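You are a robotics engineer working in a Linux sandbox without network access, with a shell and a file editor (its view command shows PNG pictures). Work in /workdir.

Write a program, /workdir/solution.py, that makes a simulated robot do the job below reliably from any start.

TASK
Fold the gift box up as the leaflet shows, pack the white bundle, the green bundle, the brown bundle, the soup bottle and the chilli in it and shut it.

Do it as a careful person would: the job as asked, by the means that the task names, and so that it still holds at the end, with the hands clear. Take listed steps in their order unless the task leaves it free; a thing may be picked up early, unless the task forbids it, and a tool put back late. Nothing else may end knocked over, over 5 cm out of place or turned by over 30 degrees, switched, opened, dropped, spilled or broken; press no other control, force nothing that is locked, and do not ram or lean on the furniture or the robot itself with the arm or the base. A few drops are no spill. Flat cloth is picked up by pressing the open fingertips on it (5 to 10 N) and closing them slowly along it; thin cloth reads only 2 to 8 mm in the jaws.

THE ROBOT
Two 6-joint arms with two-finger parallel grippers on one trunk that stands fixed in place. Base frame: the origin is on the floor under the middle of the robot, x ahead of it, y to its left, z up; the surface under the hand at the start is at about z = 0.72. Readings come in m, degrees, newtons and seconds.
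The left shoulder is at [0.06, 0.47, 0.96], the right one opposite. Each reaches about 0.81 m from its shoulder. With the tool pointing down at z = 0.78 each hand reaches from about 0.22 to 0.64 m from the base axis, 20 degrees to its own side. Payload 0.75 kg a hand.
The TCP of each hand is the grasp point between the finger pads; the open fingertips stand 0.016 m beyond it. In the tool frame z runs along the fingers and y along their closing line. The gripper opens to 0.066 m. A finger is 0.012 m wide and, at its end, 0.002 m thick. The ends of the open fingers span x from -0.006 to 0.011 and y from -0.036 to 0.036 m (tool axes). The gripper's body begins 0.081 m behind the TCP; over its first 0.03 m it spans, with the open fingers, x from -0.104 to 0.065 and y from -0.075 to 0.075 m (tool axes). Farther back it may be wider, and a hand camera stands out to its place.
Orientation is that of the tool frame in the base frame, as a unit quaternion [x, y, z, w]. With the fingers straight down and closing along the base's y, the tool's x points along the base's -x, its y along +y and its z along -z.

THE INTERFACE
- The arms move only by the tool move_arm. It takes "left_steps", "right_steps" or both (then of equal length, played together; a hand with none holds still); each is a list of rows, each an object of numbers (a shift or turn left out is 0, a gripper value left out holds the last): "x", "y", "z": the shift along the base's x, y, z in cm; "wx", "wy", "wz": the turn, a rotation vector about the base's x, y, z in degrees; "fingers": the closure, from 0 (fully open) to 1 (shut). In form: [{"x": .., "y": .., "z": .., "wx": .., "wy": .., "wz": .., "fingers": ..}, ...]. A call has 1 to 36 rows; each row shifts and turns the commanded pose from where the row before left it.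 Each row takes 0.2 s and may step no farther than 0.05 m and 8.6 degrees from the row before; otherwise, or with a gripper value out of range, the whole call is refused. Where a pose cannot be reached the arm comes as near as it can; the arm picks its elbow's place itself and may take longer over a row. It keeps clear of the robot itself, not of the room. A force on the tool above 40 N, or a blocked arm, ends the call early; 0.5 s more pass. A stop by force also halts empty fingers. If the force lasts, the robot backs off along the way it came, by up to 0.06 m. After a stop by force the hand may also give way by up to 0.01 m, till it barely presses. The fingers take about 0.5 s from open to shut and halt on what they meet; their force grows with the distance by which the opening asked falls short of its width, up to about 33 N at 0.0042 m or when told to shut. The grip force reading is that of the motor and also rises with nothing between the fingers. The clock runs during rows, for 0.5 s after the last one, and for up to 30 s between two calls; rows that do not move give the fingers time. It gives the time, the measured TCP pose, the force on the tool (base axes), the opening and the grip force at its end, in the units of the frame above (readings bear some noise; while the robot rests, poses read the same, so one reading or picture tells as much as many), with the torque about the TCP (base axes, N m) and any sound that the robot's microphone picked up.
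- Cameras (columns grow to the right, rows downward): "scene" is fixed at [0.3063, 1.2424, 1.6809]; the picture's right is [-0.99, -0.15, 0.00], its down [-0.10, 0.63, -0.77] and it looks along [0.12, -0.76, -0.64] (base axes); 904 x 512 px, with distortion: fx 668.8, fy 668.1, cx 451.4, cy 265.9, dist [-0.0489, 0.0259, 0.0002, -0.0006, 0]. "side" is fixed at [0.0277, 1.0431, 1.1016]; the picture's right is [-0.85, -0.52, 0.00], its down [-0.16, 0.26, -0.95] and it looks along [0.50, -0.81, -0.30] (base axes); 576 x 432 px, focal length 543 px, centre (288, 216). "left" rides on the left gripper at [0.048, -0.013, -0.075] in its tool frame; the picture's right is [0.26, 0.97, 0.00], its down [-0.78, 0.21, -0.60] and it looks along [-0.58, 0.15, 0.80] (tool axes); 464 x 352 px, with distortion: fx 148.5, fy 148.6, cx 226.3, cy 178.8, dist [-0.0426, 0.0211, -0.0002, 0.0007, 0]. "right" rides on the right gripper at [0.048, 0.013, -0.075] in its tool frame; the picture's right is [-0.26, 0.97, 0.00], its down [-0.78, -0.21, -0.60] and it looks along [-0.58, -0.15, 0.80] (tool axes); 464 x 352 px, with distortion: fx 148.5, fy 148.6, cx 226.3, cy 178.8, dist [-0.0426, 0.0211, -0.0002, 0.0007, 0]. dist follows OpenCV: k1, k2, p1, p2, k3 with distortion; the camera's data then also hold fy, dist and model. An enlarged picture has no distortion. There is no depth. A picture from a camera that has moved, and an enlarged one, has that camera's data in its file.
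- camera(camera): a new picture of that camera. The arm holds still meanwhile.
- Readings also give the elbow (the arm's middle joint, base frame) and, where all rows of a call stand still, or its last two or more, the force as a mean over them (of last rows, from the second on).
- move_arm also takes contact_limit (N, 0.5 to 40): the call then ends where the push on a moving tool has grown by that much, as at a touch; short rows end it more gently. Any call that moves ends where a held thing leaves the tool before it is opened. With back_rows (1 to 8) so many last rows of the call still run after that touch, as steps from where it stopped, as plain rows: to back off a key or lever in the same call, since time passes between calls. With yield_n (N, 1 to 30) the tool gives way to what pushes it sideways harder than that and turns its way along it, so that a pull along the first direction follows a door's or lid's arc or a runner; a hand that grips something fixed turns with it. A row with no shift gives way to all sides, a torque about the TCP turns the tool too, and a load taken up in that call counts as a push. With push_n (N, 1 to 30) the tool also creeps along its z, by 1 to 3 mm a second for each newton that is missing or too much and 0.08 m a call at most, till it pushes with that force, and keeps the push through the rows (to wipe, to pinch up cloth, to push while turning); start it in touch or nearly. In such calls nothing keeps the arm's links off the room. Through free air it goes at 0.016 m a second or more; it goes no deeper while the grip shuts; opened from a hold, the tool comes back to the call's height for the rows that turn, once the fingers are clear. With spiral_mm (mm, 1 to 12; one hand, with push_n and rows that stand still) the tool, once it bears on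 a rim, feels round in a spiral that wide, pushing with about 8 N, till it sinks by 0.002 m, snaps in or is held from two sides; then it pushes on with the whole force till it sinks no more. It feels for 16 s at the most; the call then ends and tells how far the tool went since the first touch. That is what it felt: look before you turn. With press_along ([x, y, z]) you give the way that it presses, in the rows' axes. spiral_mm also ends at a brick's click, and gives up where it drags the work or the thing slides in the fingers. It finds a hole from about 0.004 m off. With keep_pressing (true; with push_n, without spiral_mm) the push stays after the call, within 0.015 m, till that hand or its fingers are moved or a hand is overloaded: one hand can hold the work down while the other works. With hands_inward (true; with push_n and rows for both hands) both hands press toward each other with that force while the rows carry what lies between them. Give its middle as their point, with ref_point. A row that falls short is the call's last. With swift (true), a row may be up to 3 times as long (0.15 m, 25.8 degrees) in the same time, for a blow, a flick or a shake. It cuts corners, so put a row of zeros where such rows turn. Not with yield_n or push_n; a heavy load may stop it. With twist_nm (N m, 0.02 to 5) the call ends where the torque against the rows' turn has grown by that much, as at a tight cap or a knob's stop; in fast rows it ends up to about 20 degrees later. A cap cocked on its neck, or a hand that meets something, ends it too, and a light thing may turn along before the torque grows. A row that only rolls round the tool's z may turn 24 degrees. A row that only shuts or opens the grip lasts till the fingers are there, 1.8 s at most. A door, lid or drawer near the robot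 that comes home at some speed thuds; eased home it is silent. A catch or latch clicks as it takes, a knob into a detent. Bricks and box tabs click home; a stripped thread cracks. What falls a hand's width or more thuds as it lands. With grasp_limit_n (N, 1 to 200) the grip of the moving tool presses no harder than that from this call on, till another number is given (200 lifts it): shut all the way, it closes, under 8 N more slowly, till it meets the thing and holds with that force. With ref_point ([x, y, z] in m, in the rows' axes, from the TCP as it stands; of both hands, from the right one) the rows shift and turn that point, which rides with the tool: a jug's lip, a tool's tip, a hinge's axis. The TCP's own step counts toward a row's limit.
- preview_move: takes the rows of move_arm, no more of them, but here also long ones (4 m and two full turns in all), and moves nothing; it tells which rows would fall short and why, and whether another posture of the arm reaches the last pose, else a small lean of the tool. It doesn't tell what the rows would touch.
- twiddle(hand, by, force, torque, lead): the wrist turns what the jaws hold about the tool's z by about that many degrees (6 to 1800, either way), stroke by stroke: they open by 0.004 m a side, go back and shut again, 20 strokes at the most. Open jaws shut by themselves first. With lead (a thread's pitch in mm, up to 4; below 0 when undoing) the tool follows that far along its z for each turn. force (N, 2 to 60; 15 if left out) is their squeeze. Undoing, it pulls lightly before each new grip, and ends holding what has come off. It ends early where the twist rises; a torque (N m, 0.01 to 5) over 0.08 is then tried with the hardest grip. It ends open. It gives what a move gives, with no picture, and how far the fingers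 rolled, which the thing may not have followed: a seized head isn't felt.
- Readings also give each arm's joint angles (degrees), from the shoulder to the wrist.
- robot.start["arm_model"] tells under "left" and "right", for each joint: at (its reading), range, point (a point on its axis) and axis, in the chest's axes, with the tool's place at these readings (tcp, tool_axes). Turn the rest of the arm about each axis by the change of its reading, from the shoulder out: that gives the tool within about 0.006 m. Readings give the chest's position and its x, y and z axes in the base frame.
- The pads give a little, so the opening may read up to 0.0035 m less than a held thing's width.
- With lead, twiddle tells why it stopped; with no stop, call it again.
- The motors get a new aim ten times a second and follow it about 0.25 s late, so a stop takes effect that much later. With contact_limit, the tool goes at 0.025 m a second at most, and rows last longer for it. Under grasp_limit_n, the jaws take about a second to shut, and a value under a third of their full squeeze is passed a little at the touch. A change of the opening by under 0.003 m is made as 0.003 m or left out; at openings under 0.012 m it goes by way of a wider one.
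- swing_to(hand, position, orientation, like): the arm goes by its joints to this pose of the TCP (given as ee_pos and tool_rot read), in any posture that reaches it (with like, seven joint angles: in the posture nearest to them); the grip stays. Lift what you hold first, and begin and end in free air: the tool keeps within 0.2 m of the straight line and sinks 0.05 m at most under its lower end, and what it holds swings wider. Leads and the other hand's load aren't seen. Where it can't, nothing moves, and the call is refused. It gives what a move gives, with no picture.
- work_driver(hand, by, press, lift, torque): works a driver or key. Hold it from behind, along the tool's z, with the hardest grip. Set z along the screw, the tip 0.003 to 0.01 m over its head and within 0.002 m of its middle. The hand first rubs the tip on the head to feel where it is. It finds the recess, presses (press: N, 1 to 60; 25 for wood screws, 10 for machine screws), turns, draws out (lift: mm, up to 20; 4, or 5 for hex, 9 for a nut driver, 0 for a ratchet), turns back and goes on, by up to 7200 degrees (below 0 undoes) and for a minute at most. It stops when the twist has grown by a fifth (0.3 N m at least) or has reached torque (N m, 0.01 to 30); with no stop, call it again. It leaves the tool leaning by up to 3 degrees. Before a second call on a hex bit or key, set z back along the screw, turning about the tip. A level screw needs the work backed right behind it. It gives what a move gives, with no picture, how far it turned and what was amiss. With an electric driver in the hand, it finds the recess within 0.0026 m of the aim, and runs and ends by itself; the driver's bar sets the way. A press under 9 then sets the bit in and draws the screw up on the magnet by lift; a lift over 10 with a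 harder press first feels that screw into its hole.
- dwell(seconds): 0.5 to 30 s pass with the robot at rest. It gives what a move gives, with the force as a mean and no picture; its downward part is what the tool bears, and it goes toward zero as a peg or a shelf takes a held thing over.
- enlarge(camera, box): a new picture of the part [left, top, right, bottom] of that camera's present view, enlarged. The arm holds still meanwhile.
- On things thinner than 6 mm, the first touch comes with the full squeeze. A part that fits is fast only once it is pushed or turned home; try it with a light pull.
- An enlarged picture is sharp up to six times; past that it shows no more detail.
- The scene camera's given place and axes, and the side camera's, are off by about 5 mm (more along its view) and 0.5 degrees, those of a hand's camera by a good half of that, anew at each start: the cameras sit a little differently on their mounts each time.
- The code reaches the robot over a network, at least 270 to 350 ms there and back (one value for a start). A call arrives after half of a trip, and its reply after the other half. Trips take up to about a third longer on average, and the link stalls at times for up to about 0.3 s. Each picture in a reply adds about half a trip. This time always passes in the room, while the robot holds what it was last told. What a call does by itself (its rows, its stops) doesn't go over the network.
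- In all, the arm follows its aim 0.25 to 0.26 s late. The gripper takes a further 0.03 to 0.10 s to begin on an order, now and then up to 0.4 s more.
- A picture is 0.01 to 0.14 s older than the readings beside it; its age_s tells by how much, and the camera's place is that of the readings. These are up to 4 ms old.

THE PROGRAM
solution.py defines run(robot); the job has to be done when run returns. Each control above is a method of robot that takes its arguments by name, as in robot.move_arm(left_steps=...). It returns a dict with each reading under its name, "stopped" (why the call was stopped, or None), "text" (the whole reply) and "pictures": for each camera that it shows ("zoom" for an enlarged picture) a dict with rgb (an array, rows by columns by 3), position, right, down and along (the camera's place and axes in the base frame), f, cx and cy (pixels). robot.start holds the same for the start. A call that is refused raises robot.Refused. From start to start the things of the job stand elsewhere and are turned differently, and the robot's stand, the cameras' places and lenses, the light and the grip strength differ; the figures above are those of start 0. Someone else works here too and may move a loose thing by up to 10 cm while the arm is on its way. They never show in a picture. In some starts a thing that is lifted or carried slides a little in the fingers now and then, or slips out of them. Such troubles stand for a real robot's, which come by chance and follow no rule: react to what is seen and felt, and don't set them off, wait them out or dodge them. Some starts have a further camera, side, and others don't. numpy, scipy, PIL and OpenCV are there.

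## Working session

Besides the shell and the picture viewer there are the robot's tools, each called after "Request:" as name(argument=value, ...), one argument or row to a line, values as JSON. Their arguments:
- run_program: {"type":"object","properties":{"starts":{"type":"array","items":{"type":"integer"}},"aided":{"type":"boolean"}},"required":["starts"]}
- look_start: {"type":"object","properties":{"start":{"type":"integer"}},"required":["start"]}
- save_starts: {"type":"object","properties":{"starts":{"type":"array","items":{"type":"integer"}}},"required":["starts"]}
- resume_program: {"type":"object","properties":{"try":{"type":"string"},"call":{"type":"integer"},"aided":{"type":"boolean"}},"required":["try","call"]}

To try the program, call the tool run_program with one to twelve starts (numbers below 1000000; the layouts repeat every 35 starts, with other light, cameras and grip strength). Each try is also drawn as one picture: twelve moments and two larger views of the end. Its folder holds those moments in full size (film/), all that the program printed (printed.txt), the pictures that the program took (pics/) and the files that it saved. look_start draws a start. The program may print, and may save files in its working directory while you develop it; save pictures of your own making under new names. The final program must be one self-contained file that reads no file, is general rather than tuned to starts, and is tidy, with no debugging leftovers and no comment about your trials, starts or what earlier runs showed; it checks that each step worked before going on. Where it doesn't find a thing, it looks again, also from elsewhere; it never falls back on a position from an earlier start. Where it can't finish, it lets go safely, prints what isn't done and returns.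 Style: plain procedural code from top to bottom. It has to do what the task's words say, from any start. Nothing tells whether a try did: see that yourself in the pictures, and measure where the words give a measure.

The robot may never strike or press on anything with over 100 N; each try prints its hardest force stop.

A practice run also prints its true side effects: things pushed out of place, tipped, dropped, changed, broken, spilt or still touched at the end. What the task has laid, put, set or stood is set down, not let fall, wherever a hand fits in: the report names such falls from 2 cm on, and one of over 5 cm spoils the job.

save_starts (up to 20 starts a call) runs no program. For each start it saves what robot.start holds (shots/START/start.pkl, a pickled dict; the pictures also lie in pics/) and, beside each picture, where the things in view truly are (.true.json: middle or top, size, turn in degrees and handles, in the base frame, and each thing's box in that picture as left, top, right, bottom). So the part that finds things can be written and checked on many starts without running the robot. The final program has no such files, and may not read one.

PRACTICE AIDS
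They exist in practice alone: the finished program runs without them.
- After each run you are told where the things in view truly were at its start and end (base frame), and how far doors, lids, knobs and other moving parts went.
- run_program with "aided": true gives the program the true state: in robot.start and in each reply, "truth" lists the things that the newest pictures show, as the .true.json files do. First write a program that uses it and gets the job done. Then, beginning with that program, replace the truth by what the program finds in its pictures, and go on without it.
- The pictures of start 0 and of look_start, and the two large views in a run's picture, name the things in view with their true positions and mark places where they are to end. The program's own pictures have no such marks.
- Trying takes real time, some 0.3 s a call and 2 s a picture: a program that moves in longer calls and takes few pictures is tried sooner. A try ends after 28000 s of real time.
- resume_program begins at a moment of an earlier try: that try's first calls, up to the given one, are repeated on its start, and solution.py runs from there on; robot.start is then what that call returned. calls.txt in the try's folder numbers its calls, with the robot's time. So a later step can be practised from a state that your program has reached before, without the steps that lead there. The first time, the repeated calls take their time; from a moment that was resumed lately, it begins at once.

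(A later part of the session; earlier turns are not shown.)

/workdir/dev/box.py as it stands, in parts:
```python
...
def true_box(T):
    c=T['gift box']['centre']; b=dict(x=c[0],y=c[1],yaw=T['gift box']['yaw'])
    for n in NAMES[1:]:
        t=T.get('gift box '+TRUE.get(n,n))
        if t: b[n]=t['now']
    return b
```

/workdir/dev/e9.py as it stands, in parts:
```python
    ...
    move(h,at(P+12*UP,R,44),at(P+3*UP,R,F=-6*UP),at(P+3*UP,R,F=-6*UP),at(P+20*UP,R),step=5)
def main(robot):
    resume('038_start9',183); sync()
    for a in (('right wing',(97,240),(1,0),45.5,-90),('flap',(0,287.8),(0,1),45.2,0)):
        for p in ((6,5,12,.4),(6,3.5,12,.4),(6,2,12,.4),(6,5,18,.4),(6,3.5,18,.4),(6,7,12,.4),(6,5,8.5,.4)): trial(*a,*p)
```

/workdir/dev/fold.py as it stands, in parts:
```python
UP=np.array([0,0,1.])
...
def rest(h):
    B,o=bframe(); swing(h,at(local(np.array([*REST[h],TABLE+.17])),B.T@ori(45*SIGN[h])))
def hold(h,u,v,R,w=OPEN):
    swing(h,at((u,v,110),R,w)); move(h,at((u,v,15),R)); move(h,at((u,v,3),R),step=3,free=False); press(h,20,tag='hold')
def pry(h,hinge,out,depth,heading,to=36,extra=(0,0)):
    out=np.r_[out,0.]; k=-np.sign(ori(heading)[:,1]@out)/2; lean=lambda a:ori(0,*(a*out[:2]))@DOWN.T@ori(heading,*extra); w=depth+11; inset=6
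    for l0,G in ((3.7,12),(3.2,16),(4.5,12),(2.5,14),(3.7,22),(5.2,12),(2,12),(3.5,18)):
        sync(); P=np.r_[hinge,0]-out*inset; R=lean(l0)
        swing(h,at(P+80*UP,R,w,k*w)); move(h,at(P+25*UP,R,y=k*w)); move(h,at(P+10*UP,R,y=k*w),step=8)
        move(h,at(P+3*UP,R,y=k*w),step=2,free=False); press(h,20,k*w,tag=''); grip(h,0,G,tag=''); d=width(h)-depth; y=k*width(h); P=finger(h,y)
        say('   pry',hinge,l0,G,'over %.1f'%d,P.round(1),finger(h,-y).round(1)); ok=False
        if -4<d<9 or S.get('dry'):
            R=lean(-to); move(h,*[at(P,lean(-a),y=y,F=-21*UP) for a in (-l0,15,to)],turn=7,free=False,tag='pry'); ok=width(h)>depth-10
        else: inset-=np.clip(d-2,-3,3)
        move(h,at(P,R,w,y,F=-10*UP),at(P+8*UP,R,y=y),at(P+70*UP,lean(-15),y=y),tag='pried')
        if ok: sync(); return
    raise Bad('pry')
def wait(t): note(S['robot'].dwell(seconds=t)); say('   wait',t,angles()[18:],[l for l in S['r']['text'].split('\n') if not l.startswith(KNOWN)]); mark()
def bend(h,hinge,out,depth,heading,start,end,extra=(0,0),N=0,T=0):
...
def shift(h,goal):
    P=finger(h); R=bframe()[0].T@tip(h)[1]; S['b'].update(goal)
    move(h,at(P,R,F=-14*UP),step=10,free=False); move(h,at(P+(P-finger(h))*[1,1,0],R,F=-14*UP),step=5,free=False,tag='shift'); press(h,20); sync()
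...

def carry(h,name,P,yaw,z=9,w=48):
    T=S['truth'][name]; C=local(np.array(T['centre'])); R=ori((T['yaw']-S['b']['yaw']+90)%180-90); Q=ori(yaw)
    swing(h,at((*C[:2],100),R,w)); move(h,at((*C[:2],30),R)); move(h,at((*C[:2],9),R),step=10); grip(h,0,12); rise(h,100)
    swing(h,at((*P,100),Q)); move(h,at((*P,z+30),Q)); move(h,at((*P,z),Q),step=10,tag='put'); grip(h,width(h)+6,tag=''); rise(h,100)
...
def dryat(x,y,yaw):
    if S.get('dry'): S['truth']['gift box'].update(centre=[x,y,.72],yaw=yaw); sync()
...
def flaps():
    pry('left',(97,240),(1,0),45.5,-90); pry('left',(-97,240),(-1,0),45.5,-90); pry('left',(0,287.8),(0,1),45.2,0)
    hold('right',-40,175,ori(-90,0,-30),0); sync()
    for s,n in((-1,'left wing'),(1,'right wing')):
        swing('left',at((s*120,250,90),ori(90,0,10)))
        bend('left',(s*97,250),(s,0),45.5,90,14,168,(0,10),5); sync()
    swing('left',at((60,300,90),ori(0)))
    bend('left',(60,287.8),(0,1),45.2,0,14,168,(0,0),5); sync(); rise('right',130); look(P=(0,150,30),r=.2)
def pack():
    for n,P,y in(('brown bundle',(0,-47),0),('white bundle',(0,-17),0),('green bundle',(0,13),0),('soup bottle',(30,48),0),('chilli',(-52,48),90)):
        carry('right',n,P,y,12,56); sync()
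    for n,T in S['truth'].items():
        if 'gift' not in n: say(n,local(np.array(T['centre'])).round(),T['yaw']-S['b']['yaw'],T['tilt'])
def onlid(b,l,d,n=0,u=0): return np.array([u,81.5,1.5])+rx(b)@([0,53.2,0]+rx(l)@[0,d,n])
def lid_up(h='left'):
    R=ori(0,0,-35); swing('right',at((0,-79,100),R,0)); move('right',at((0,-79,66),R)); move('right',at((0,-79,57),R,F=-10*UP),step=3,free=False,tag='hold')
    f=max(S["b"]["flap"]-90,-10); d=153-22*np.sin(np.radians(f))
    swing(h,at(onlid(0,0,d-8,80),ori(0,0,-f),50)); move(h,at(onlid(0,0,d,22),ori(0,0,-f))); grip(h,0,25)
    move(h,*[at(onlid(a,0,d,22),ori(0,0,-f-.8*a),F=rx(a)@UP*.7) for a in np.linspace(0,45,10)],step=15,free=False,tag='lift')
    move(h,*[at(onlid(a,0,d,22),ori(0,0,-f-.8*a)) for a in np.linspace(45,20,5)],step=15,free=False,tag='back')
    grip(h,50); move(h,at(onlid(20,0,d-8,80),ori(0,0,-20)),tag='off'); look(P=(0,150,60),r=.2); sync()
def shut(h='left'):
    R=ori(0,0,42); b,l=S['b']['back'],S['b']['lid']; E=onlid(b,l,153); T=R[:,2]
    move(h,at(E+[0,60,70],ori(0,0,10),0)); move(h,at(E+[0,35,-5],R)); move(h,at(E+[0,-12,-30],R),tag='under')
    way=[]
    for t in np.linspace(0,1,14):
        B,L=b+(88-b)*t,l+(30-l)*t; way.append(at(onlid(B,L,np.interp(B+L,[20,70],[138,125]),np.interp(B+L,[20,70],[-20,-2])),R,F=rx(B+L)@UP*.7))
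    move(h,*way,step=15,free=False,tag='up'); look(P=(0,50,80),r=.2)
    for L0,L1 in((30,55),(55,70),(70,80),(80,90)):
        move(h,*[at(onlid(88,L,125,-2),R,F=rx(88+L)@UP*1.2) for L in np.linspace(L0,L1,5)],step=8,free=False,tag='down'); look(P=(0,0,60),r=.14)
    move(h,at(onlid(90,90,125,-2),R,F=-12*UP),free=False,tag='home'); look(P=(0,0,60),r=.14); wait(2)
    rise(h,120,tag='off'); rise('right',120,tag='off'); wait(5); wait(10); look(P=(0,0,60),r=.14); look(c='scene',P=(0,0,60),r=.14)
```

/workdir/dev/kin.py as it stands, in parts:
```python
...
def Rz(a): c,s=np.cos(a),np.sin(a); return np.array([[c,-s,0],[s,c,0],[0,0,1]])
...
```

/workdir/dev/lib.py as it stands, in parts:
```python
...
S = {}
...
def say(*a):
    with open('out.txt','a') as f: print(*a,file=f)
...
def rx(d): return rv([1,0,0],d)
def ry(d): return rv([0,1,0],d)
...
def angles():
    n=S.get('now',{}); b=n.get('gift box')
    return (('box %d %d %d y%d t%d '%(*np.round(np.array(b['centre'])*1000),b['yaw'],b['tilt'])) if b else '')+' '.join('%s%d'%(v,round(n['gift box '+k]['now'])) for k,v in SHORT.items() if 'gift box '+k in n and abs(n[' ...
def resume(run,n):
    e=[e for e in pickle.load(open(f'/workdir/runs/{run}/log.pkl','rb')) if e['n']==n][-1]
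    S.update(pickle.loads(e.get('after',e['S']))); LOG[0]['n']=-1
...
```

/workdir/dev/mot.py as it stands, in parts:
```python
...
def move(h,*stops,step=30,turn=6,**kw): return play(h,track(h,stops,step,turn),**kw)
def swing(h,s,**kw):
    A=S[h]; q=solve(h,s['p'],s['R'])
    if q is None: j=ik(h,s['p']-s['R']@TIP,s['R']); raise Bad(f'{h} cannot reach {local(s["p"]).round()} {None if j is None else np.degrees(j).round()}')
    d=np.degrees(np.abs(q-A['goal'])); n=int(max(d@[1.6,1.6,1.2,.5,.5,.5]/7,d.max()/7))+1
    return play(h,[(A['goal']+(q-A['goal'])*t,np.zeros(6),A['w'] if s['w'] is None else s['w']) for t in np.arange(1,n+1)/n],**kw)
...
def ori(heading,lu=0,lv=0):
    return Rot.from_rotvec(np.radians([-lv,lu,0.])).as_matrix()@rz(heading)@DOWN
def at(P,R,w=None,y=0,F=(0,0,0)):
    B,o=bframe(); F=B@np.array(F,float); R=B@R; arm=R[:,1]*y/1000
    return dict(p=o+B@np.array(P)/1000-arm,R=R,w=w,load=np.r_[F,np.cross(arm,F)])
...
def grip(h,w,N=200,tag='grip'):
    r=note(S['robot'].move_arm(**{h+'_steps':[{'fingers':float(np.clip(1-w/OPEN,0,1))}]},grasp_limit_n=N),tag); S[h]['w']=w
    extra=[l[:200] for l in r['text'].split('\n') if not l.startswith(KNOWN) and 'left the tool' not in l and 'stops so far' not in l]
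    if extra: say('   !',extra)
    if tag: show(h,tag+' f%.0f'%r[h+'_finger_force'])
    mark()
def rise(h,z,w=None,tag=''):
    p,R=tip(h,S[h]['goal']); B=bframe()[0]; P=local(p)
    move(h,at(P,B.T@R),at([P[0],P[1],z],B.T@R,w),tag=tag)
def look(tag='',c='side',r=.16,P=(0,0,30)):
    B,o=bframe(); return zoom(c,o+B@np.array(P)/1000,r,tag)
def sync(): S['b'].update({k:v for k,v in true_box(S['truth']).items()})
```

```bash
cd /workdir; dev/last
```

```text
/workdir/runs/041_start9
right wing inset 6 lean 5 G 12 slow 0.4 | a0 0.0/-45.5 z 5.9 1.7 0.0/-2.9 0.2/-2.9 4.4/-2.9 7.2/-2.9 12.9/-2.9
right wing inset 6 lean 3.5 G 12 slow 0.4 | a0 -0.0/-1.0 z 4.7 1.5 0.1/3.5 2.1/3.5 4.9/3.5 8.3/3.1 14.8/3.1
right wing inset 6 lean 2 G 12 slow 0.4 | a0 -0.0/-1.4 z 4.5 2.6 0.1/5.8 3.3/5.4 4.3/5.4 7.6/5.4 14.2/5.0
right wing inset 6 lean 5 G 18 slow 0.4 | a0 -0.0/-1.4 z 6.0 1.7 0.0/-6.4 1.5/-9.8 4.8/-9.8 0.0/-45.5 0.0/-45.5
right wing inset 6 lean 3.5 G 18 slow 0.4 | a0 -0.0/-1.8 z 4.3 1.6 0.1/4.3 3.3/-7.1 5.0/-10.9 7.3/-10.9 0.0/-45.5
2,.4),(6,5,8.5,.4)): trial(*a,*p)
                                                                                                         ~~~~~^^^^^^^
  File "solution.py", line 403, in trial
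    swing(h,at(P+30*UP,R,w,k*w)); move(h,at(P+10*UP,R,y=k*w),step=8)
    ~~~~~^^^^^^^^^^^^^^^^^^^^^^^
  File "solution.py", line 232, in swing
    if q is None: j=ik(h,s['p']-s['R']@TIP,s['R']); raise Bad(f'{h} cannot reach {local(s["p"]).round()} {None if j is None else np.degrees(j).round()}')
                                                    ^^^^^^^^^^^^^^^^^^^^^^^^^^^^^^^^^^^^^^^^^^^^^^^^^^^^^^^^^^^^^^^^^^^^^^^^^^^^^^^^^^^^^^^^^^^^^^^^^^^^^
<run_path>.Bad: left cannot reach [120. 240.  26.] None
```

```bash
cd /workdir/dev; python3 - <<'E'
s=open('fold.py').read()
s=s.replace("((3.7,12),(3.2,16),(4.5,12),(2.5,14),(3.7,22),(5.2,12),(2,12),(3.5,18))","((3,12),(4.2,12),(2,12),(3,10),(5.2,12),(3,15),(1,12),(3.5,12))")
s=s.replace("move(h,*[at(P,lean(-a),y=y,F=-21*UP) for a in (-l0,15,to)],turn=7,free=False,tag='pry')","move(h,*[at(P,lean(-a),y=y,F=-21*UP) for a in (*np.arange(-l0,1.2,.4),to)],turn=3,free=False,tag='pry')")
open('fold.py','w').write(s)
open('e9.py','w').write('''def main(robot):
    resume('038_start9',183); sync()
    hold('right',0,0,ori(0),66); shift('right',dict(x=.405,y=-.06,yaw=0)); rise('right',130); dryat(.405,-.06,0)
    flaps(); rest('left'); pack(); lid_up(); shut()
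''')
E
./mk fold.py e9.py; python3 dry.py 9 038_start9 183; tail -3 ../tmp/out.txt
```

```text
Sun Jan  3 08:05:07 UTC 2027
  File "<string>", line 203, in track
Bad: right cannot reach [30. 48. 12.] [50. 69. 34.  0. 77. 50.]
Traceback (most recent call last):
  File "/workdir/dev/dry.py", line 28, in <module>
    G['S']['dry']=True; r=Dry(); G['run'](r); print('dry ok, t=%.0f'%r.r['t'])
                                 ~~~~~~~~^^^
  File "<string>", line 51, in run
  File "<string>", line 403, in main
  File "<string>", line 378, in pack
  File "<string>", line 327, in carry
  File "<string>", line 229, in move
  File "<string>", line 203, in track
Bad: right cannot reach [30. 48. 12.] [50. 69. 34.  0. 77. 50.]
```

```bash
cd /workdir/dev; python3 - <<'E'
s=open('fold.py').read()
s=s.replace("def carry(h,name,P,yaw,z=9,w=48):","def carry(h,name,P,yaw,z=9,w=48,pitch=0):")
s=s.replace("%180-90); Q=ori(yaw)","%180-90)@ry(pitch); Q=ori(yaw)@ry(pitch)")
s=s.replace("carry('right',n,P,y,12,56)","carry('right',n,P,y,12,56,-12*(n=='soup bottle'))")
open('fold.py','w').write(s)
E
./mk fold.py e9.py; python3 dry.py 9 038_start9 183; tail -3 ../tmp/out.txt
```

```text
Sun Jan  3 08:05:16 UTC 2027
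dry ok, t=894
320 off R(0 -79 120.0) e(0 0 0) f(0.0 0.0 0) Fz-1 w0   
   wait 5  t0 F90 T78 I101 RS89 LS89 RF90 LF90 RB82 []
   wait 10  t0 F90 T78 I101 RS89 LS89 RF90 LF90 RB82 []
```

Request:
resume_program(
  try="038_start9",
  call=183,
  aided=true,
)

```text
start 9: the program ran to its end; ended at 917 s after 130 calls; force stops 1, the hardest at 52 N; side effects: gift box roll is still touched; picture: runs/042_start9/film.png
truly, at the start (base frame, m): gift box middle [0.399, 0.111, 0.721], turned 15.0 degrees; white bundle middle [0.467, -0.145, 0.73], turned -7.0 degrees; gift box inside top [0.398, 0.113, 0.723], turned 15.0 degrees; green bundle middle [0.341, -0.219, 0.73], turned -3.0 degrees; brown bundle middle [0.313, -0.306, 0.73], turned 2.0 degrees; soup bottle middle [0.552, -0.236, 0.732], turned 88.0 degrees; chilli middle [0.517, -0.355, 0.733], turned 4.0 degrees; gift box left front ear middle [0.303, -0.026, 0.721], turned to -0.0 degrees (shut 90.0, open 0.0); gift box left side middle [0.275, 0.078, 0.721], turned to 0.0 degrees (shut 90.0, open 0.0); gift box front wall middle [0.427, 0.007, 0.721], turned to -0.0 degrees (shut 90.0, open 0.0); gift box wall top middle [0.435, -0.022, 0.721], turned to -0.0 degrees (shut 90.0, open 0.0); gift box inner wall middle [0.442, -0.05, 0.721], turned to -0.0 degrees (shut 90.0, open 0.0); gift box left back ear middle [0.247, 0.182, 0.721], turned to 0.0 degrees (shut 90.0, open 0.0); gift box back wall middle [0.37, 0.216, 0.721], turned to -0.0 degrees (shut 90.0, open 0.0); gift box right front ear middle [0.55, 0.041, 0.721], turned to -0.0 degrees (shut 90.0, open 0.0); gift box right side middle [0.522, 0.145, 0.721], turned to 0.0 degrees (shut 90.0, open 0.0)
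truly, at the end (base frame, m): gift box middle [0.403, -0.065, 0.721], turned 1.0 degrees; white bundle middle [0.4, -0.08, 0.733], turned 2.0 degrees; gift box inside top [0.403, -0.063, 0.723], turned 1.0 degrees; green bundle middle [0.399, -0.051, 0.733], turned 1.0 degrees; brown bundle middle [0.4, -0.111, 0.733], turned 2.0 degrees; soup bottle middle [0.429, -0.014, 0.735], turned 1.0 degrees; chilli middle [0.349, -0.019, 0.736], turned 92.0 degrees; gift box wall top middle [0.404, -0.143, 0.775], turned to 77.8 degrees (shut 90.0, open 0.0); gift box inner wall middle [0.404, -0.139, 0.75], turned to 101.2 degrees (shut 90.0, open 0.0); gift box front wall middle [0.404, -0.146, 0.748], turned to 90.4 degrees (shut 90.0, open 0.0); gift box lid flap middle [0.398, 0.217, 0.776], turned to 87.8 degrees (shut 90.0, open 0.0); gift box left front ear middle [0.331, -0.144, 0.749], turned to 89.9 degrees (shut 90.0, open 0.0); gift box lid middle [0.399, 0.145, 0.741], turned to 4.0 degrees (shut 90.0, open 0.0); gift box right side middle [0.505, -0.063, 0.748], turned to 88.7 degrees (shut 90.0, open 0.0); gift box left side middle [0.301, -0.067, 0.748], turned to 88.8 degrees (shut 90.0, open 0.0); gift box right lid wing middle [0.494, 0.146, 0.761], turned to 94.8 degrees (shut 90.0, open 0.0)
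truly, parts that move: gift box left front ear turns from 90 (shut) to 0 (open) degrees: -0 at the start, -0 to 90.1 on the way, 89.9 at the end; gift box left side turns from 90 (shut) to 0 (open) degrees: 0 at the start, 0 to 88.8 on the way, 88.8 at the end; gift box front wall turns from 90 (shut) to 0 (open) degrees: -0 at the start, -0 to 90.5 on the way, 90.4 at the end; gift box wall top turns from 90 (shut) to 0 (open) degrees: -0 at the start, -0 to 77.9 on the way, 77.8 at the end; gift box inner wall turns from 90 (shut) to 0 (open) degrees: -0 at the start, -0 to 101.2 on the way, 101.2 at the end; gift box left back ear turns from 90 (shut) to 0 (open) degrees: 0 at the start, 0 to 84.2 on the way, 84 at the end; gift box back wall turns from 90 (shut) to 0 (open) degrees: -0 at the start, -0.3 to -0 on the way, 0 at the end; gift box right front ear turns from 90 (shut) to 0 (open) degrees: -0 at the start, -0 to -0 on the way, -0 at the end
```

```bash
cd /workdir; dev/last
```

```text
/workdir/runs/042_start9
187 hold R(1 2 3.3) e(0 0 -0) f(0.1 0.2 -20) Fz23 w66  375 -58 721 y1 t0 LB84
189 shift R(-3 8 3.0) e(-21 16 -0) f(3.8 -1.2 -15) Fz19 w66  401 -54 721 y1 t0 
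190 press R(-2 8 3.1) e(1 0 1) f(0.8 1.2 -22) Fz22 w66  401 -55 721 y1 t0 
   pry (97, 240) 3 12 over 6.2 [ 93.6 238.5   4.3] [145.2 238.4   1.6]
198 pry L(103 239 9.0) e(-12 0 -10) f(2.1 -0.1 -14) Fz10 w10  405 -54 722 y0 t0 RW8
199 pried L(119 239 80.2) e(1 1 -1) f(-1.1 0.6 1) Fz0 w57  401 -55 722 y2 t0 LS89 LB84
   pry (97, 240) 4.2 12 over 0.9 [100.3 239.    4.3] [146.7 238.9   1.6]
206 pry L(118 240 18.1) e(-1 1 0) f(-2.8 1.7 -18) Fz16 w42  404 -55 722 y2 t0 RW47
207 pried L(122 240 79.9) e(0 1 -0) f(-0.8 0.3 1) Fz1 w57  402 -54 722 y3 t0 LB84 RW21
   pry (-97, 240) 3 12 over 4.3 [-90.6 239.9   4.9] [-140.4  239.8    2.2]
214 pry L(-110 239 19.2) e(1 -1 -0) f(-0.4 0.8 -19) Fz31 w46  401 -54 722 y3 t0 LW43
215 pried L(-115 239 81.2) e(0 -1 -0) f(0.3 -0.4 -1) Fz-2 w57  404 -55 722 y3 t0 LS89 LW17
   pry (0, 287.8) 3 12 over 4.6 [  0.1 284.3   4.7] [  0.  334.1   2. ]
222 pry L(1 303 19.1) e(1 -2 -0) f(-1.2 0.9 -19) Fz30 w47  403 -53 722 y3 t0 Flap43 RW21
223 pried L(1 309 81.0) e(0 0 -0) f(0.4 -0.3 -1) Fz0 w56  404 -54 722 y3 t0 Flap18 LS89 LB84
227 hold R(-37 175 5.0) e(0 0 1) f(0.8 1.6 -22) Fz17 w0   RW21 LW17
231 bend L(-26 247 12.6) e(2 -3 2) f(-0.4 1.0 -4) Fz5 w66  402 -57 722 y1 t0 LW168
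232 hard L(-26 247 10.2) e(2 -3 5) f(0.8 0.0 -14) Fz17 w66   LW172
233 bent L(-77 250 83.1) e(0 0 -1) f(-0.9 1.2 2) Fz-2 w66   LW94
237 bend L(29 250 11.1) e(1 0 1) f(-0.3 -0.3 -4) Fz4 w66   RW171
238 hard L(29 250 9.7) e(2 0 4) f(-0.2 -0.6 -12) Fz17 w66   RW172
239 bent L(78 249 84.2) e(1 -1 1) f(-0.3 0.3 -0) Fz-2 w66   RW95
243 bend L(63 222 10.6) e(3 3 0) f(-1.0 -0.5 -2) Fz4 w66   Flap169
244 hard L(63 222 8.9) e(3 3 3) f(0.2 -1.5 -11) Fz16 w66   Flap172
245 bent L(60 268 82.8) e(0 0 -1) f(-0.5 0.4 1) Fz-2 w66   Flap94
253 grip f10 R(-93 -248 8.2) e(1 -1 -1) f(-0.5 0.2 2) Fz1 w23  402 -56 722 y1 t0 F90 T78 I101 LF90
257 put R(0 -47 13.9) e(0 0 2) f(0.4 0.4 -2) Fz4 w23  402 -61 721 y1 t0 RS89 RB82 LB84
263 grip f10 R(-47 -321 8.3) e(1 1 -1) f(-1.2 -0.6 3) Fz0 w23  402 -65 722 y1 t0 Flap94 RW95 LW94
267 put R(0 -16 12.7) e(0 1 1) f(0.0 -0.1 -1) Fz1 w23  402 -65 721 y1 t0 RS89 RB82 LB84
273 grip f9 R(-3 -396 9.2) e(0 -1 0) f(0.1 0.3 -0) Fz1 w23   Flap94 RW95 LW94
277 put R(-1 13 12.3) e(-1 0 0) f(1.0 1.1 -1) Fz0 w23   RS89 LS89 RB82 LB84
283 grip f10 R(150 -173 9.3) e(3 1 0) f(-0.3 -0.1 -0) Fz1 w32   Flap94 LW94
287 put R(29 49 12.5) e(-1 1 1) f(0.0 -0.2 -0) Fz2 w32   LS89 LB84
293 grip f10 R(111 -291 9.5) e(1 1 1) f(0.6 0.0 -1) Fz2 w35   Flap94 RW95 LW94
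297 put R(-53 48 12.4) e(-1 0 0) f(0.5 0.5 -1) Fz1 w35   LS89 RB82 LB84
white bundle [ -2. -15.  13.] 1.0 0
green bundle [-3. 14. 13.] 0.0 0
brown bundle [ -4. -47.  13.] 1.0 0
soup bottle [28. 50. 15.] 0.0 0
chilli [-53.  47.  16.] 91.0 0
leaflet [343. 126. 133.] -82.0 0
302 hold R(-3 -79 57.4) e(-3 0 0) f(0.7 0.3 -10) Fz16 w0   
305 grip f33 L(-1 286 22.2) e(-1 0 -1) f(-0.5 0.5 2) Fz1 w2   Flap93 RW95 LW94
306 lift L(1 211 162.1) e(1 1 0) f(-0.4 -0.4 1) Fz-2 w2   Lid20 Flap80
307 back L(0 267 92.0) e(0 1 -0) f(0.3 -0.3 0) Fz-1 w2   Lid8 Flap88
308 grip f0 L(0 267 91.9) e(0 1 -0) f(-0.1 -0.0 0) Fz0 w50   Lid4
309 off L(0 238 144.5) e(0 0 1) f(-0.6 0.5 0) Fz-2 w50  403 -65 721 y1 t0 LS89
   ! ['stopped in row 3 (left hand): the force on the tool passed its limit at 52 N (the readings are from after the stop); the commanded pose is now the measured one']
313 under L(3 308 5.9) e(3 33 24) f(27.3 -33.5 -29) Fz1 w0   
hut
    move(h,at(E+[0,60,70],ori(0,0,10),0)); move(h,at(E+[0,35,-5],R)); move(h,at(E+[0,-12,-30],R),tag='under')
                                                                      ~~~~^^^^^^^^^^^^^^^^^^^^^^^^^^^^^^^^^^^
  File "solution.py", line 229, in move
    def move(h,*stops,step=30,turn=6,**kw): return play(h,track(h,stops,step,turn),**kw)
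                                                   ~~~~^^^^^^^^^^^^^^^^^^^^^^^^^^^^^^^^^
  File "solution.py", line 225, in play
    if r['stopped'] or 'out of reach' in r['text']: show(h,tag); forget(h); raise Bad('stopped')
                                                                            ^^^^^^^^^^^^^^^^^^^^
<run_path>.Bad: stopped
```

```bash
cd /workdir/dev; python3 - <<'E'
s=open('box.py').read()
s=s.replace("        if t: b[n]=t['now']\n","        if t: b[n]=t['now']\n    if 'gift box lid' in T: p=(np.array(T['gift box lid']['pivot'])-c)@Rz(np.radians(b['yaw'])); b['back']=np.degrees(np.arctan2(p[2],p[1]-.0815))\n")
open('box.py','w').write(s)
s=open('lib.py').read()
s=s.replace("if b else '')+","if b else '')+('B%d '%true_box(n)['back'] if b and 'gift box lid' in n else '')+")
open('lib.py','w').write(s)
s=open('fold.py').read()
s=s.replace("move(h,at(E+[0,35,-5],R)); move(h,at(E+[0,-12,-30],R),tag='under')","move(h,at([0,E[1]+15,6],R)); move(h,at([0,E[1]-12,6],R),step=10,tag='under')")
open('fold.py','w').write(s)
open('e9.py','w').write('''def main(robot):
    resume('042_start9',309); sync(); say(S['b'])
    shut()
''')
E
./mk fold.py e9.py; python3 dry.py 9 042_start9 309; head -3 ../tmp/out.txt
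```

```text
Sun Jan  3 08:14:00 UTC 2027
dry ok, t=939
{'x': 0.403, 'y': -0.065, 'yaw': 1.0, 'front': 90.5, 'top': 77.8, 'inner': 101.2, 'back': np.float64(6.515870711398196), 'right side': 88.7, 'right front ear': 89.6, 'left side': 88.8, 'left back ear': 84.0, 'left front ear': 90.0, 'lid': 4.0, 'flap': 87.8, 'right back ear': 82.0, 'right wing': 94.8, 'left wing': 93.8}
312 under L(0 273 6.0) e(0 0 0) f(-0.0 0.0 0) Fz-2 w0   B6
313 up L(0 26 166.0) e(0 0 0) f(0.0 -0.6 -0) Fz-2 w0   
```

Request:
resume_program(
  try="042_start9",
  call=309,
  aided=true,
)

```text
start 9: the program ran to its end; ended at 937 s after 14 calls; force stops 1, the hardest at 41 N; side effects: gift box roll is still touched; gift box lid is still touched; picture: runs/043_start9/film.png
truly, at the start (base frame, m): gift box middle [0.399, 0.111, 0.721], turned 15.0 degrees; white bundle middle [0.467, -0.145, 0.73], turned -7.0 degrees; gift box inside top [0.398, 0.113, 0.723], turned 15.0 degrees; green bundle middle [0.341, -0.219, 0.73], turned -3.0 degrees; brown bundle middle [0.313, -0.306, 0.73], turned 2.0 degrees; soup bottle middle [0.552, -0.236, 0.732], turned 88.0 degrees; chilli middle [0.517, -0.355, 0.733], turned 4.0 degrees; gift box left front ear middle [0.303, -0.026, 0.721], turned to -0.0 degrees (shut 90.0, open 0.0); gift box left side middle [0.275, 0.078, 0.721], turned to 0.0 degrees (shut 90.0, open 0.0); gift box front wall middle [0.427, 0.007, 0.721], turned to -0.0 degrees (shut 90.0, open 0.0); gift box wall top middle [0.435, -0.022, 0.721], turned to -0.0 degrees (shut 90.0, open 0.0); gift box inner wall middle [0.442, -0.05, 0.721], turned to -0.0 degrees (shut 90.0, open 0.0); gift box left back ear middle [0.247, 0.182, 0.721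], turned to 0.0 degrees (shut 90.0, open 0.0); gift box back wall middle [0.37, 0.216, 0.721], turned to -0.0 degrees (shut 90.0, open 0.0); gift box right front ear middle [0.55, 0.041, 0.721], turned to -0.0 degrees (shut 90.0, open 0.0); gift box right side middle [0.522, 0.145, 0.721], turned to 0.0 degrees (shut 90.0, open 0.0)
truly, at the end (base frame, m): gift box middle [0.409, -0.069, 0.721], turned 1.0 degrees; white bundle middle [0.403, -0.084, 0.733], turned 1.0 degrees; gift box inside top [0.409, -0.067, 0.723], turned 1.0 degrees; green bundle middle [0.406, -0.055, 0.733], turned 1.0 degrees; brown bundle middle [0.406, -0.12, 0.734], turned 1.0 degrees; soup bottle middle [0.438, -0.02, 0.735], turned 1.0 degrees; chilli middle [0.355, -0.023, 0.736], turned 84.0 degrees; gift box wall top middle [0.41, -0.147, 0.775], turned to 78.3 degrees (shut 90.0, open 0.0); gift box lid flap middle [0.41, -0.14, 0.8], turned to 89.7 degrees (shut 90.0, open 0.0); gift box front wall middle [0.41, -0.151, 0.748], turned to 89.6 degrees (shut 90.0, open 0.0); gift box inner wall middle [0.41, -0.144, 0.75], turned to 100.7 degrees (shut 90.0, open 0.0); gift box lid middle [0.409, -0.061, 0.798], turned to 71.7 degrees (shut 90.0, open 0.0); gift box left front ear middle [0.337, -0.148, 0.749], turned to 89.6 degrees (shut 90.0, open 0.0); gift box right lid wing middle [0.504, -0.069, 0.78], turned to 94.8 degrees (shut 90.0, open 0.0); gift box left lid wing middle [0.313, -0.071, 0.78], turned to 93.8 degrees (shut 90.0, open 0.0); gift box right side middle [0.511, -0.068, 0.748], turned to 88.7 degrees (shut 90.0, open 0.0)
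truly, parts that move: gift box left front ear turns from 90 (shut) to 0 (open) degrees: -0 at the start, -0 to 90.1 on the way, 89.6 at the end; gift box left side turns from 90 (shut) to 0 (open) degrees: 0 at the start, 0 to 88.8 on the way, 88.8 at the end; gift box front wall turns from 90 (shut) to 0 (open) degrees: -0 at the start, -0 to 90.5 on the way, 89.6 at the end; gift box wall top turns from 90 (shut) to 0 (open) degrees: -0 at the start, -0 to 78.3 on the way, 78.3 at the end; gift box inner wall turns from 90 (shut) to 0 (open) degrees: -0 at the start, -0 to 101.2 on the way, 100.7 at the end; gift box left back ear turns from 90 (shut) to 0 (open) degrees: 0 at the start, 0 to 84.2 on the way, 84 at the end; gift box back wall turns from 90 (shut) to 0 (open) degrees: -0 at the start, -0.3 to -0 on the way, 0 at the end; gift box right front ear turns from 90 (shut) to 0 (open) degrees: -0 at the start, -0 to -0 on the way, -0 at the end
```

```bash
cd /workdir; dev/last
```

```text
/workdir/runs/043_start9
{'x': 0.403, 'y': -0.065, 'yaw': 1.0, 'front': 90.5, 'top': 77.8, 'inner': 101.2, 'back': np.float64(6.515870711398196), 'right side': 88.7, 'right front ear': 89.6, 'left side': 88.8, 'left back ear'
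312 under L(0 276 4.7) e(0 3 -1) f(-0.0 -1.0 -2) Fz3 w0  403 -63 721 y1 t0 B6 Lid5 Flap87 LW94
313 up L(1 26 163.6) e(1 0 -2) f(0.0 -0.8 1) Fz0 w0   B90 Lid28
315 down L(2 -15 129.7) e(2 0 -2) f(-0.9 0.7 1) Fz1 w0   Lid53
317 down L(1 -31 102.2) e(1 1 -1) f(-0.4 -0.1 -0) Fz3 w0   Lid68
319 down L(5 -40 95.4) e(5 -1 13) f(2.5 -5.4 -8) Fz13 w0  403 -63 722 y1 t0 Lid72 Flap91
321 down L(9 -48 97.1) e(9 -6 36) f(5.7 -11.2 -20) Fz25 w0  407 -66 726 y1 t3 B93
   ! ['stopped in row 3 (left hand): the force on the tool passed its limit at 41 N (the readings are from after the stop); the commanded pose is now the measured one']
323 home L(10 -50 98.7) e(10 -6 42) f(7.1 -14.0 -35) Fz1 w0  409 -69 721 y1 t0 B90 Flap90
 call last):
  File "solution.py", line 399, in shut
    move(h,at(onlid(90,90,125,-2),R,F=-12*UP),free=False,tag='home'); look(P=(0,0,60),r=.14); wait(2)
    ~~~~^^^^^^^^^^^^^^^^^^^^^^^^^^^^^^^^^^^^^^^^^^^^^^^^^^^^^^^^^^^^
  File "solution.py", line 230, in move
    def move(h,*stops,step=30,turn=6,**kw): return play(h,track(h,stops,step,turn),**kw)
                                                   ~~~~^^^^^^^^^^^^^^^^^^^^^^^^^^^^^^^^^
  File "solution.py", line 226, in play
    if r['stopped'] or 'out of reach' in r['text']: show(h,tag); forget(h); raise Bad('stopped')
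                                                                            ^^^^^^^^^^^^^^^^^^^^
<run_path>.Bad: stopped
```

View /workdir/tmp/m.png

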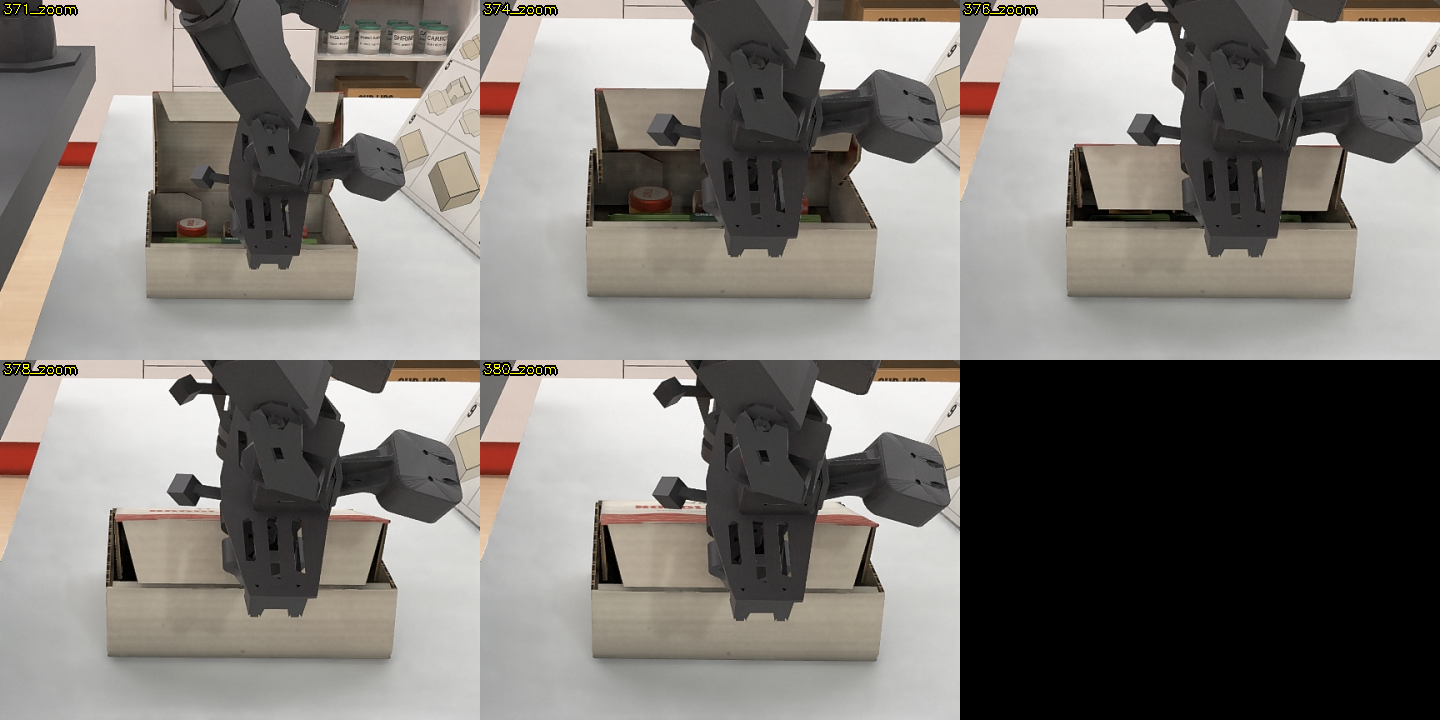

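```bash
cd /workdir/dev; python3 - <<'E'
s=open('fold.py').read()
a=s.index('    for L0,L1 in((30,55)')
s=s[:a]+'''    lower=lambda L0,L1,N=1.2:move(h,*[at(onlid(88,L,125,-2),R,F=rx(88+L)@UP*N) for L in np.linspace(L0,L1,6)],step=8,free=False,tag='down')
    lower(30,66); Q=ori(0,0,-35)
    move('right',at((0,-79,58),Q),at((0,-82,64),Q),at((0,-66,63),Q),step=4,free=False,tag='horn'); look(P=(0,0,60),r=.14,c='scene')
    lower(66,77); look(P=(0,0,60),r=.14); move('right',at((0,-100,70),Q),at((0,-180,130),Q),tag='away')
    lower(77,83); look(P=(0,0,60),r=.14); lower(83,90); look(P=(0,0,60),r=.14)
    move(h,at(onlid(90,90,125,-2),R,F=-12*UP),free=False,tag='home'); look(P=(0,0,60),r=.14); wait(2)
    rise(h,120,tag='off'); wait(5); wait(10); look(P=(0,0,60),r=.14); look(c='scene',P=(0,0,60),r=.14)
'''
open('fold.py','w').write(s)
E
./mk fold.py e9.py; python3 dry.py 9 042_start9 309
```

```text
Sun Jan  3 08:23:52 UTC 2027
dry ok, t=943
```

Request:
resume_program(
  try="042_start9",
  call=309,
  aided=true,
)

```text
start 9: the program ran to its end; ended at 966 s after 23 calls; force stops 0; side effects: gift box lid is still touched; picture: runs/044_start9/film.png
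truly, at the start (base frame, m): gift box middle [0.399, 0.111, 0.721], turned 15.0 degrees; white bundle middle [0.467, -0.145, 0.73], turned -7.0 degrees; gift box inside top [0.398, 0.113, 0.723], turned 15.0 degrees; green bundle middle [0.341, -0.219, 0.73], turned -3.0 degrees; brown bundle middle [0.313, -0.306, 0.73], turned 2.0 degrees; soup bottle middle [0.552, -0.236, 0.732], turned 88.0 degrees; chilli middle [0.517, -0.355, 0.733], turned 4.0 degrees; gift box left front ear middle [0.303, -0.026, 0.721], turned to -0.0 degrees (shut 90.0, open 0.0); gift box left side middle [0.275, 0.078, 0.721], turned to 0.0 degrees (shut 90.0, open 0.0); gift box front wall middle [0.427, 0.007, 0.721], turned to -0.0 degrees (shut 90.0, open 0.0); gift box wall top middle [0.435, -0.022, 0.721], turned to -0.0 degrees (shut 90.0, open 0.0); gift box inner wall middle [0.442, -0.05, 0.721], turned to -0.0 degrees (shut 90.0, open 0.0); gift box left back ear middle [0.247, 0.182, 0.721], turned to 0.0 degrees (shut 90.0, open 0.0); gift box back wall middle [0.37, 0.216, 0.721], turned to -0.0 degrees (shut 90.0, open 0.0); gift box right front ear middle [0.55, 0.041, 0.721], turned to -0.0 degrees (shut 90.0, open 0.0); gift box right side middle [0.522, 0.145, 0.721], turned to 0.0 degrees (shut 90.0, open 0.0)
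truly, at the end (base frame, m): gift box middle [0.403, -0.064, 0.721], turned 1.0 degrees; white bundle middle [0.397, -0.079, 0.733], turned 2.0 degrees; gift box inside top [0.403, -0.062, 0.723], turned 1.0 degrees; green bundle middle [0.399, -0.05, 0.733], turned 1.0 degrees; soup bottle middle [0.431, -0.015, 0.735], turned 1.0 degrees; chilli middle [0.349, -0.019, 0.736], turned 85.0 degrees; gift box lid flap middle [0.404, -0.123, 0.82], turned to 94.2 degrees (shut 90.0, open 0.0); gift box lid middle [0.402, -0.046, 0.807], turned to 69.6 degrees (shut 90.0, open 0.0); gift box wall top middle [0.404, -0.142, 0.775], turned to 77.8 degrees (shut 90.0, open 0.0); gift box inner wall middle [0.404, -0.138, 0.75], turned to 101.3 degrees (shut 90.0, open 0.0); gift box front wall middle [0.405, -0.145, 0.748], turned to 89.6 degrees (shut 90.0, open 0.0); gift box right lid wing middle [0.498, -0.056, 0.79], turned to 94.7 degrees (shut 90.0, open 0.0); gift box left lid wing middle [0.307, -0.06, 0.79], turned to 93.7 degrees (shut 90.0, open 0.0); gift box right side middle [0.504, -0.061, 0.748], turned to 89.5 degrees (shut 90.0, open 0.0); gift box left side middle [0.301, -0.066, 0.748], turned to 89.5 degrees (shut 90.0, open 0.0); gift box back wall middle [0.401, 0.02, 0.748], turned to 84.9 degrees (shut 90.0, open 0.0)
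truly, parts that move: gift box left front ear turns from 90 (shut) to 0 (open) degrees: -0 at the start, -0 to -0 on the way, -0 at the end; gift box left side turns from 90 (shut) to 0 (open) degrees: 0 at the start, 0 to 89.5 on the way, 89.5 at the end; gift box front wall turns from 90 (shut) to 0 (open) degrees: -0 at the start, -0 to 90.5 on the way, 89.6 at the end; gift box wall top turns from 90 (shut) to 0 (open) degrees: -0 at the start, -0 to 77.8 on the way, 77.8 at the end; gift box inner wall turns from 90 (shut) to 0 (open) degrees: -0 at the start, -0 to 101.3 on the way, 101.3 at the end; gift box left back ear turns from 90 (shut) to 0 (open) degrees: 0 at the start, 0 to 0 on the way, 0 at the end; gift box back wall turns from 90 (shut) to 0 (open) degrees: -0 at the start, -0 to 90.5 on the way, 84.9 at the end; gift box right front ear turns from 90 (shut) to 0 (open) degrees: -0 at the start, -0 to -0 on the way, -0 at the end
```

```bash
cd /workdir; dev/last 4 400
```

```text
/workdir/runs/044_start9
{'x': 0.403, 'y': -0.065, 'yaw': 1.0, 'front': 90.5, 'top': 77.8, 'inner': 101.2, 'back': np.float64(6.515870711398196), 'right side': 88.7, 'right front ear': 89.6, 'left side': 88.8, 'left back ear'
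312 under L(0 276 4.7) e(0 3 -1) f(-0.0 -1.0 -2) Fz3 w0  403 -63 721 y1 t0 B6 Lid5 Flap87 LW94
313 up L(1 26 163.6) e(1 0 -2) f(0.0 -0.8 1) Fz0 w0   B90 Lid28
315 down L(2 -28 110.3) e(2 0 -1) f(0.0 -0.8 -0) Fz1 w0   Lid64
316 horn R(-1 -70 59.9) e(-1 -4 -3) f(0.6 1.3 2) Fz-1 w0   Flap95
318 down L(1 -38 89.0) e(1 -1 0) f(-0.7 1.0 0) Fz2 w0  403 -64 721 y1 t0 B89 Lid75 Flap105
320 away R(1 -181 128.8) e(1 -1 -1) f(-0.5 -0.1 0) Fz-1 w0   Flap98 LS89
321 down L(1 -41 75.3) e(1 -1 -1) f(-0.4 0.6 0) Fz2 w0   Lid81 Flap96
323 down L(1 -42 60.2) e(1 0 -1) f(-0.5 0.9 1) Fz3 w0   Lid88 Flap94
325 home L(-1 -42 52.0) e(-1 2 -5) f(0.4 -1.0 -11) Fz13 w0   Lid92 RS90 LS90
   wait 2  t0 B89 F90 T78 I101 Lid92 Flap95 RS90 LS90 RW95 LW94 []
328 off L(1 -46 119.2) e(1 -2 -1) f(-0.1 0.3 1) Fz-2 w0   B84 Lid70
   wait 5  t0 B84 F90 T78 I101 Lid70 Flap94 RS90 LS90 RW95 LW94 []
   wait 10  t0 B84 F90 T78 I101 Lid70 Flap94 RS90 LS90 RW95 LW94 []
```

```bash
cd /workdir/dev; python3 - <<'E'
s=open('fold.py').read()
a=s.index('def lid_up(')
s=s[:a]+'''def onflap(b,l,f,d,n=0): return onlid(b,l,153.1)+rx(b+l+f)@[0,d,n]
def lid_up(h='left'):
    R=ori(0,0,-35); swing('right',at((0,-79,100),R,0)); move('right',at((0,-79,66),R)); move('right',at((0,-79,57),R,F=-10*UP),step=3,free=False,tag='hold'); sync()
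    f=65
    swing(h,at(onflap(0,0,f,85),ori(0,0,90-f),50)); move(h,at(onflap(0,0,f,22),ori(0,0,90-f))); grip(h,0,25)
    pt=lambda a,d=22,N=0:at(onflap(a,a*.5,f,d),ori(0,0,90-f-1.5*a),F=rx(a)@UP*N)
    move(h,*[pt(a,N=.7) for a in np.linspace(0,40,10)],step=15,free=False,tag='lift')
    move(h,*[pt(a) for a in np.linspace(40,15,5)],step=15,free=False,tag='back')
    grip(h,50); move(h,pt(15,85),tag='off'); sync()
def shut(h='left'):
    R=ori(0,0,42); b,l=S['b']['back'],S['b']['lid']; E=onlid(b,l,153); T=R[:,2]
    move(h,at([0,350,130],ori(0,0,10),0)); move(h,at([0,310,15],R)); move(h,at([0,270,15],R),step=10,tag='under')
    way=[]
    for t in np.linspace(0,1,14):
        B,L=b+(88-b)*t,l+(30-l)*t; way.append(at(onlid(B,L,np.interp(B+L,[20,70],[138,125]),np.interp(B+L,[20,70],[-20,-2])),R,F=rx(B+L)@UP*.7))
    move(h,*way,step=15,free=False,tag='up')
    lower=lambda L0,L1,N=1.2:move(h,*[at(onlid(88,L,125,-2),R,F=rx(88+L)@UP*N) for L in np.linspace(L0,L1,6)],step=8,free=False,tag='down')
    lower(30,48); Q=ori(0,0,-35); move('right',at((0,-79,58),Q),at((0,-85,66),Q),at((0,-140,90),Q),tag='away'); lower(48,65)
    move('right',at(onflap(89,64,20,50),Q),at(onflap(89,64,25,28,-3),Q)); look(P=(0,0,60),r=.14)
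    move('right',*[at(onflap(89,64,f,28,-3),Q,F=rx(153+f)@UP*np.interp(f,[60,100],[0,2])) for f in np.linspace(25,105,12)],step=4,free=False,tag='tuck'); look(P=(0,0,60),r=.14)
    move('right',at((0,-66,65),Q,F=(0,1.5,0)),step=4,free=False,tag='horn')
    lower(65,77); look(P=(0,0,60),r=.14); move('right',at((0,-100,70),Q),at((0,-180,130),Q),tag='away')
    lower(77,83); lower(83,90)
    move(h,at(onlid(90,90,125,-2),R,F=-8*UP),free=False,tag='home'); look(P=(0,0,60),r=.14); wait(2)
    rise(h,150,tag='off'); wait(5); wait(10); wait(30); look(P=(0,0,60),r=.14); look(c='scene',P=(0,0,60),r=.14)
'''
s=s.replace("45.2,0,14,168,(0,0),5)","45.2,0,14,115)").replace("(0,-47),0","(0,-43),0").replace("(0,-17),0","(0,-14),0").replace("(0,13),0","(0,15),0").replace("(30,48)","(30,50)").replace("(-52,48)","(-52,50)")
open('fold.py','w').write(s)
open('e9.py','w').write('''def main(robot):
    resume('042_start9',239); sync()
    swing('left',at((60,300,90),ori(0)))
    bend('left',(60,287.8),(0,1),45.2,0,14,115); sync(); rise('right',130)
    rest('left'); pack(); lid_up(); shut()
''')
E
./mk fold.py e9.py; python3 dry.py 9 042_start9 239
```

```text
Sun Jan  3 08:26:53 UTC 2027
dry ok, t=944
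```

Request:
resume_program(
  try="042_start9",
  call=239,
  aided=true,
)

```text
start 9: the program ran to its end; ended at 1004 s after 94 calls; force stops 0; side effects: gift box flap is still touched; picture: runs/045_start9/film.png
truly, at the start (base frame, m): gift box middle [0.399, 0.111, 0.721], turned 15.0 degrees; white bundle middle [0.467, -0.145, 0.73], turned -7.0 degrees; gift box inside top [0.398, 0.113, 0.723], turned 15.0 degrees; green bundle middle [0.341, -0.219, 0.73], turned -3.0 degrees; brown bundle middle [0.313, -0.306, 0.73], turned 2.0 degrees; soup bottle middle [0.552, -0.236, 0.732], turned 88.0 degrees; chilli middle [0.517, -0.355, 0.733], turned 4.0 degrees; gift box left front ear middle [0.303, -0.026, 0.721], turned to -0.0 degrees (shut 90.0, open 0.0); gift box left side middle [0.275, 0.078, 0.721], turned to 0.0 degrees (shut 90.0, open 0.0); gift box front wall middle [0.427, 0.007, 0.721], turned to -0.0 degrees (shut 90.0, open 0.0); gift box wall top middle [0.435, -0.022, 0.721], turned to -0.0 degrees (shut 90.0, open 0.0); gift box inner wall middle [0.442, -0.05, 0.721], turned to -0.0 degrees (shut 90.0, open 0.0); gift box left back ear middle [0.247, 0.182, 0.721], turned to 0.0 degrees (shut 90.0, open 0.0); gift box back wall middle [0.37, 0.216, 0.721], turned to -0.0 degrees (shut 90.0, open 0.0); gift box right front ear middle [0.55, 0.041, 0.721], turned to -0.0 degrees (shut 90.0, open 0.0); gift box right side middle [0.522, 0.145, 0.721], turned to 0.0 degrees (shut 90.0, open 0.0)
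truly, at the end (base frame, m): gift box middle [0.403, -0.046, 0.721], turned 1.0 degrees; white bundle middle [0.401, -0.064, 0.733], turned 1.0 degrees; gift box inside top [0.403, -0.044, 0.723], turned 1.0 degrees; green bundle middle [0.4, -0.033, 0.733], turned 1.0 degrees; brown bundle middle [0.403, -0.093, 0.733], turned 1.0 degrees; soup bottle middle [0.43, 0.002, 0.735], turned 1.0 degrees; chilli middle [0.351, 0.0, 0.736], turned 91.0 degrees; gift box lid flap middle [0.405, -0.103, 0.866], turned to 33.9 degrees (shut 90.0, open 0.0); gift box lid middle [0.403, -0.019, 0.82], turned to 60.8 degrees (shut 90.0, open 0.0); gift box wall top middle [0.405, -0.125, 0.775], turned to 77.7 degrees (shut 90.0, open 0.0); gift box right lid wing middle [0.498, -0.032, 0.805], turned to 94.2 degrees (shut 90.0, open 0.0); gift box inner wall middle [0.405, -0.121, 0.75], turned to 101.3 degrees (shut 90.0, open 0.0); gift box left lid wing middle [0.307, -0.037, 0.805], turned to 93.3 degrees (shut 90.0, open 0.0); gift box front wall middle [0.405, -0.128, 0.748], turned to 89.6 degrees (shut 90.0, open 0.0); gift box left front ear middle [0.333, -0.126, 0.748], turned to 89.6 degrees (shut 90.0, open 0.0); gift box right side middle [0.505, -0.044, 0.748], turned to 89.1 degrees (shut 90.0, open 0.0)
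truly, parts that move: gift box left front ear turns from 90 (shut) to 0 (open) degrees: -0 at the start, -0 to 90 on the way, 89.6 at the end; gift box left side turns from 90 (shut) to 0 (open) degrees: 0 at the start, 0 to 88.8 on the way, 88.8 at the end; gift box front wall turns from 90 (shut) to 0 (open) degrees: -0 at the start, -0 to 90.5 on the way, 89.6 at the end; gift box wall top turns from 90 (shut) to 0 (open) degrees: -0 at the start, -0 to 77.9 on the way, 77.7 at the end; gift box inner wall turns from 90 (shut) to 0 (open) degrees: -0 at the start, -0 to 101.3 on the way, 101.3 at the end; gift box left back ear turns from 90 (shut) to 0 (open) degrees: 0 at the start, 0 to 84.2 on the way, 84.1 at the end; gift box back wall turns from 90 (shut) to 0 (open) degrees: -0 at the start, -0.3 to 90.5 on the way, 90.5 at the end; gift box right front ear turns from 90 (shut) to 0 (open) degrees: -0 at the start, -0 to -0 on the way, -0 at the end
```

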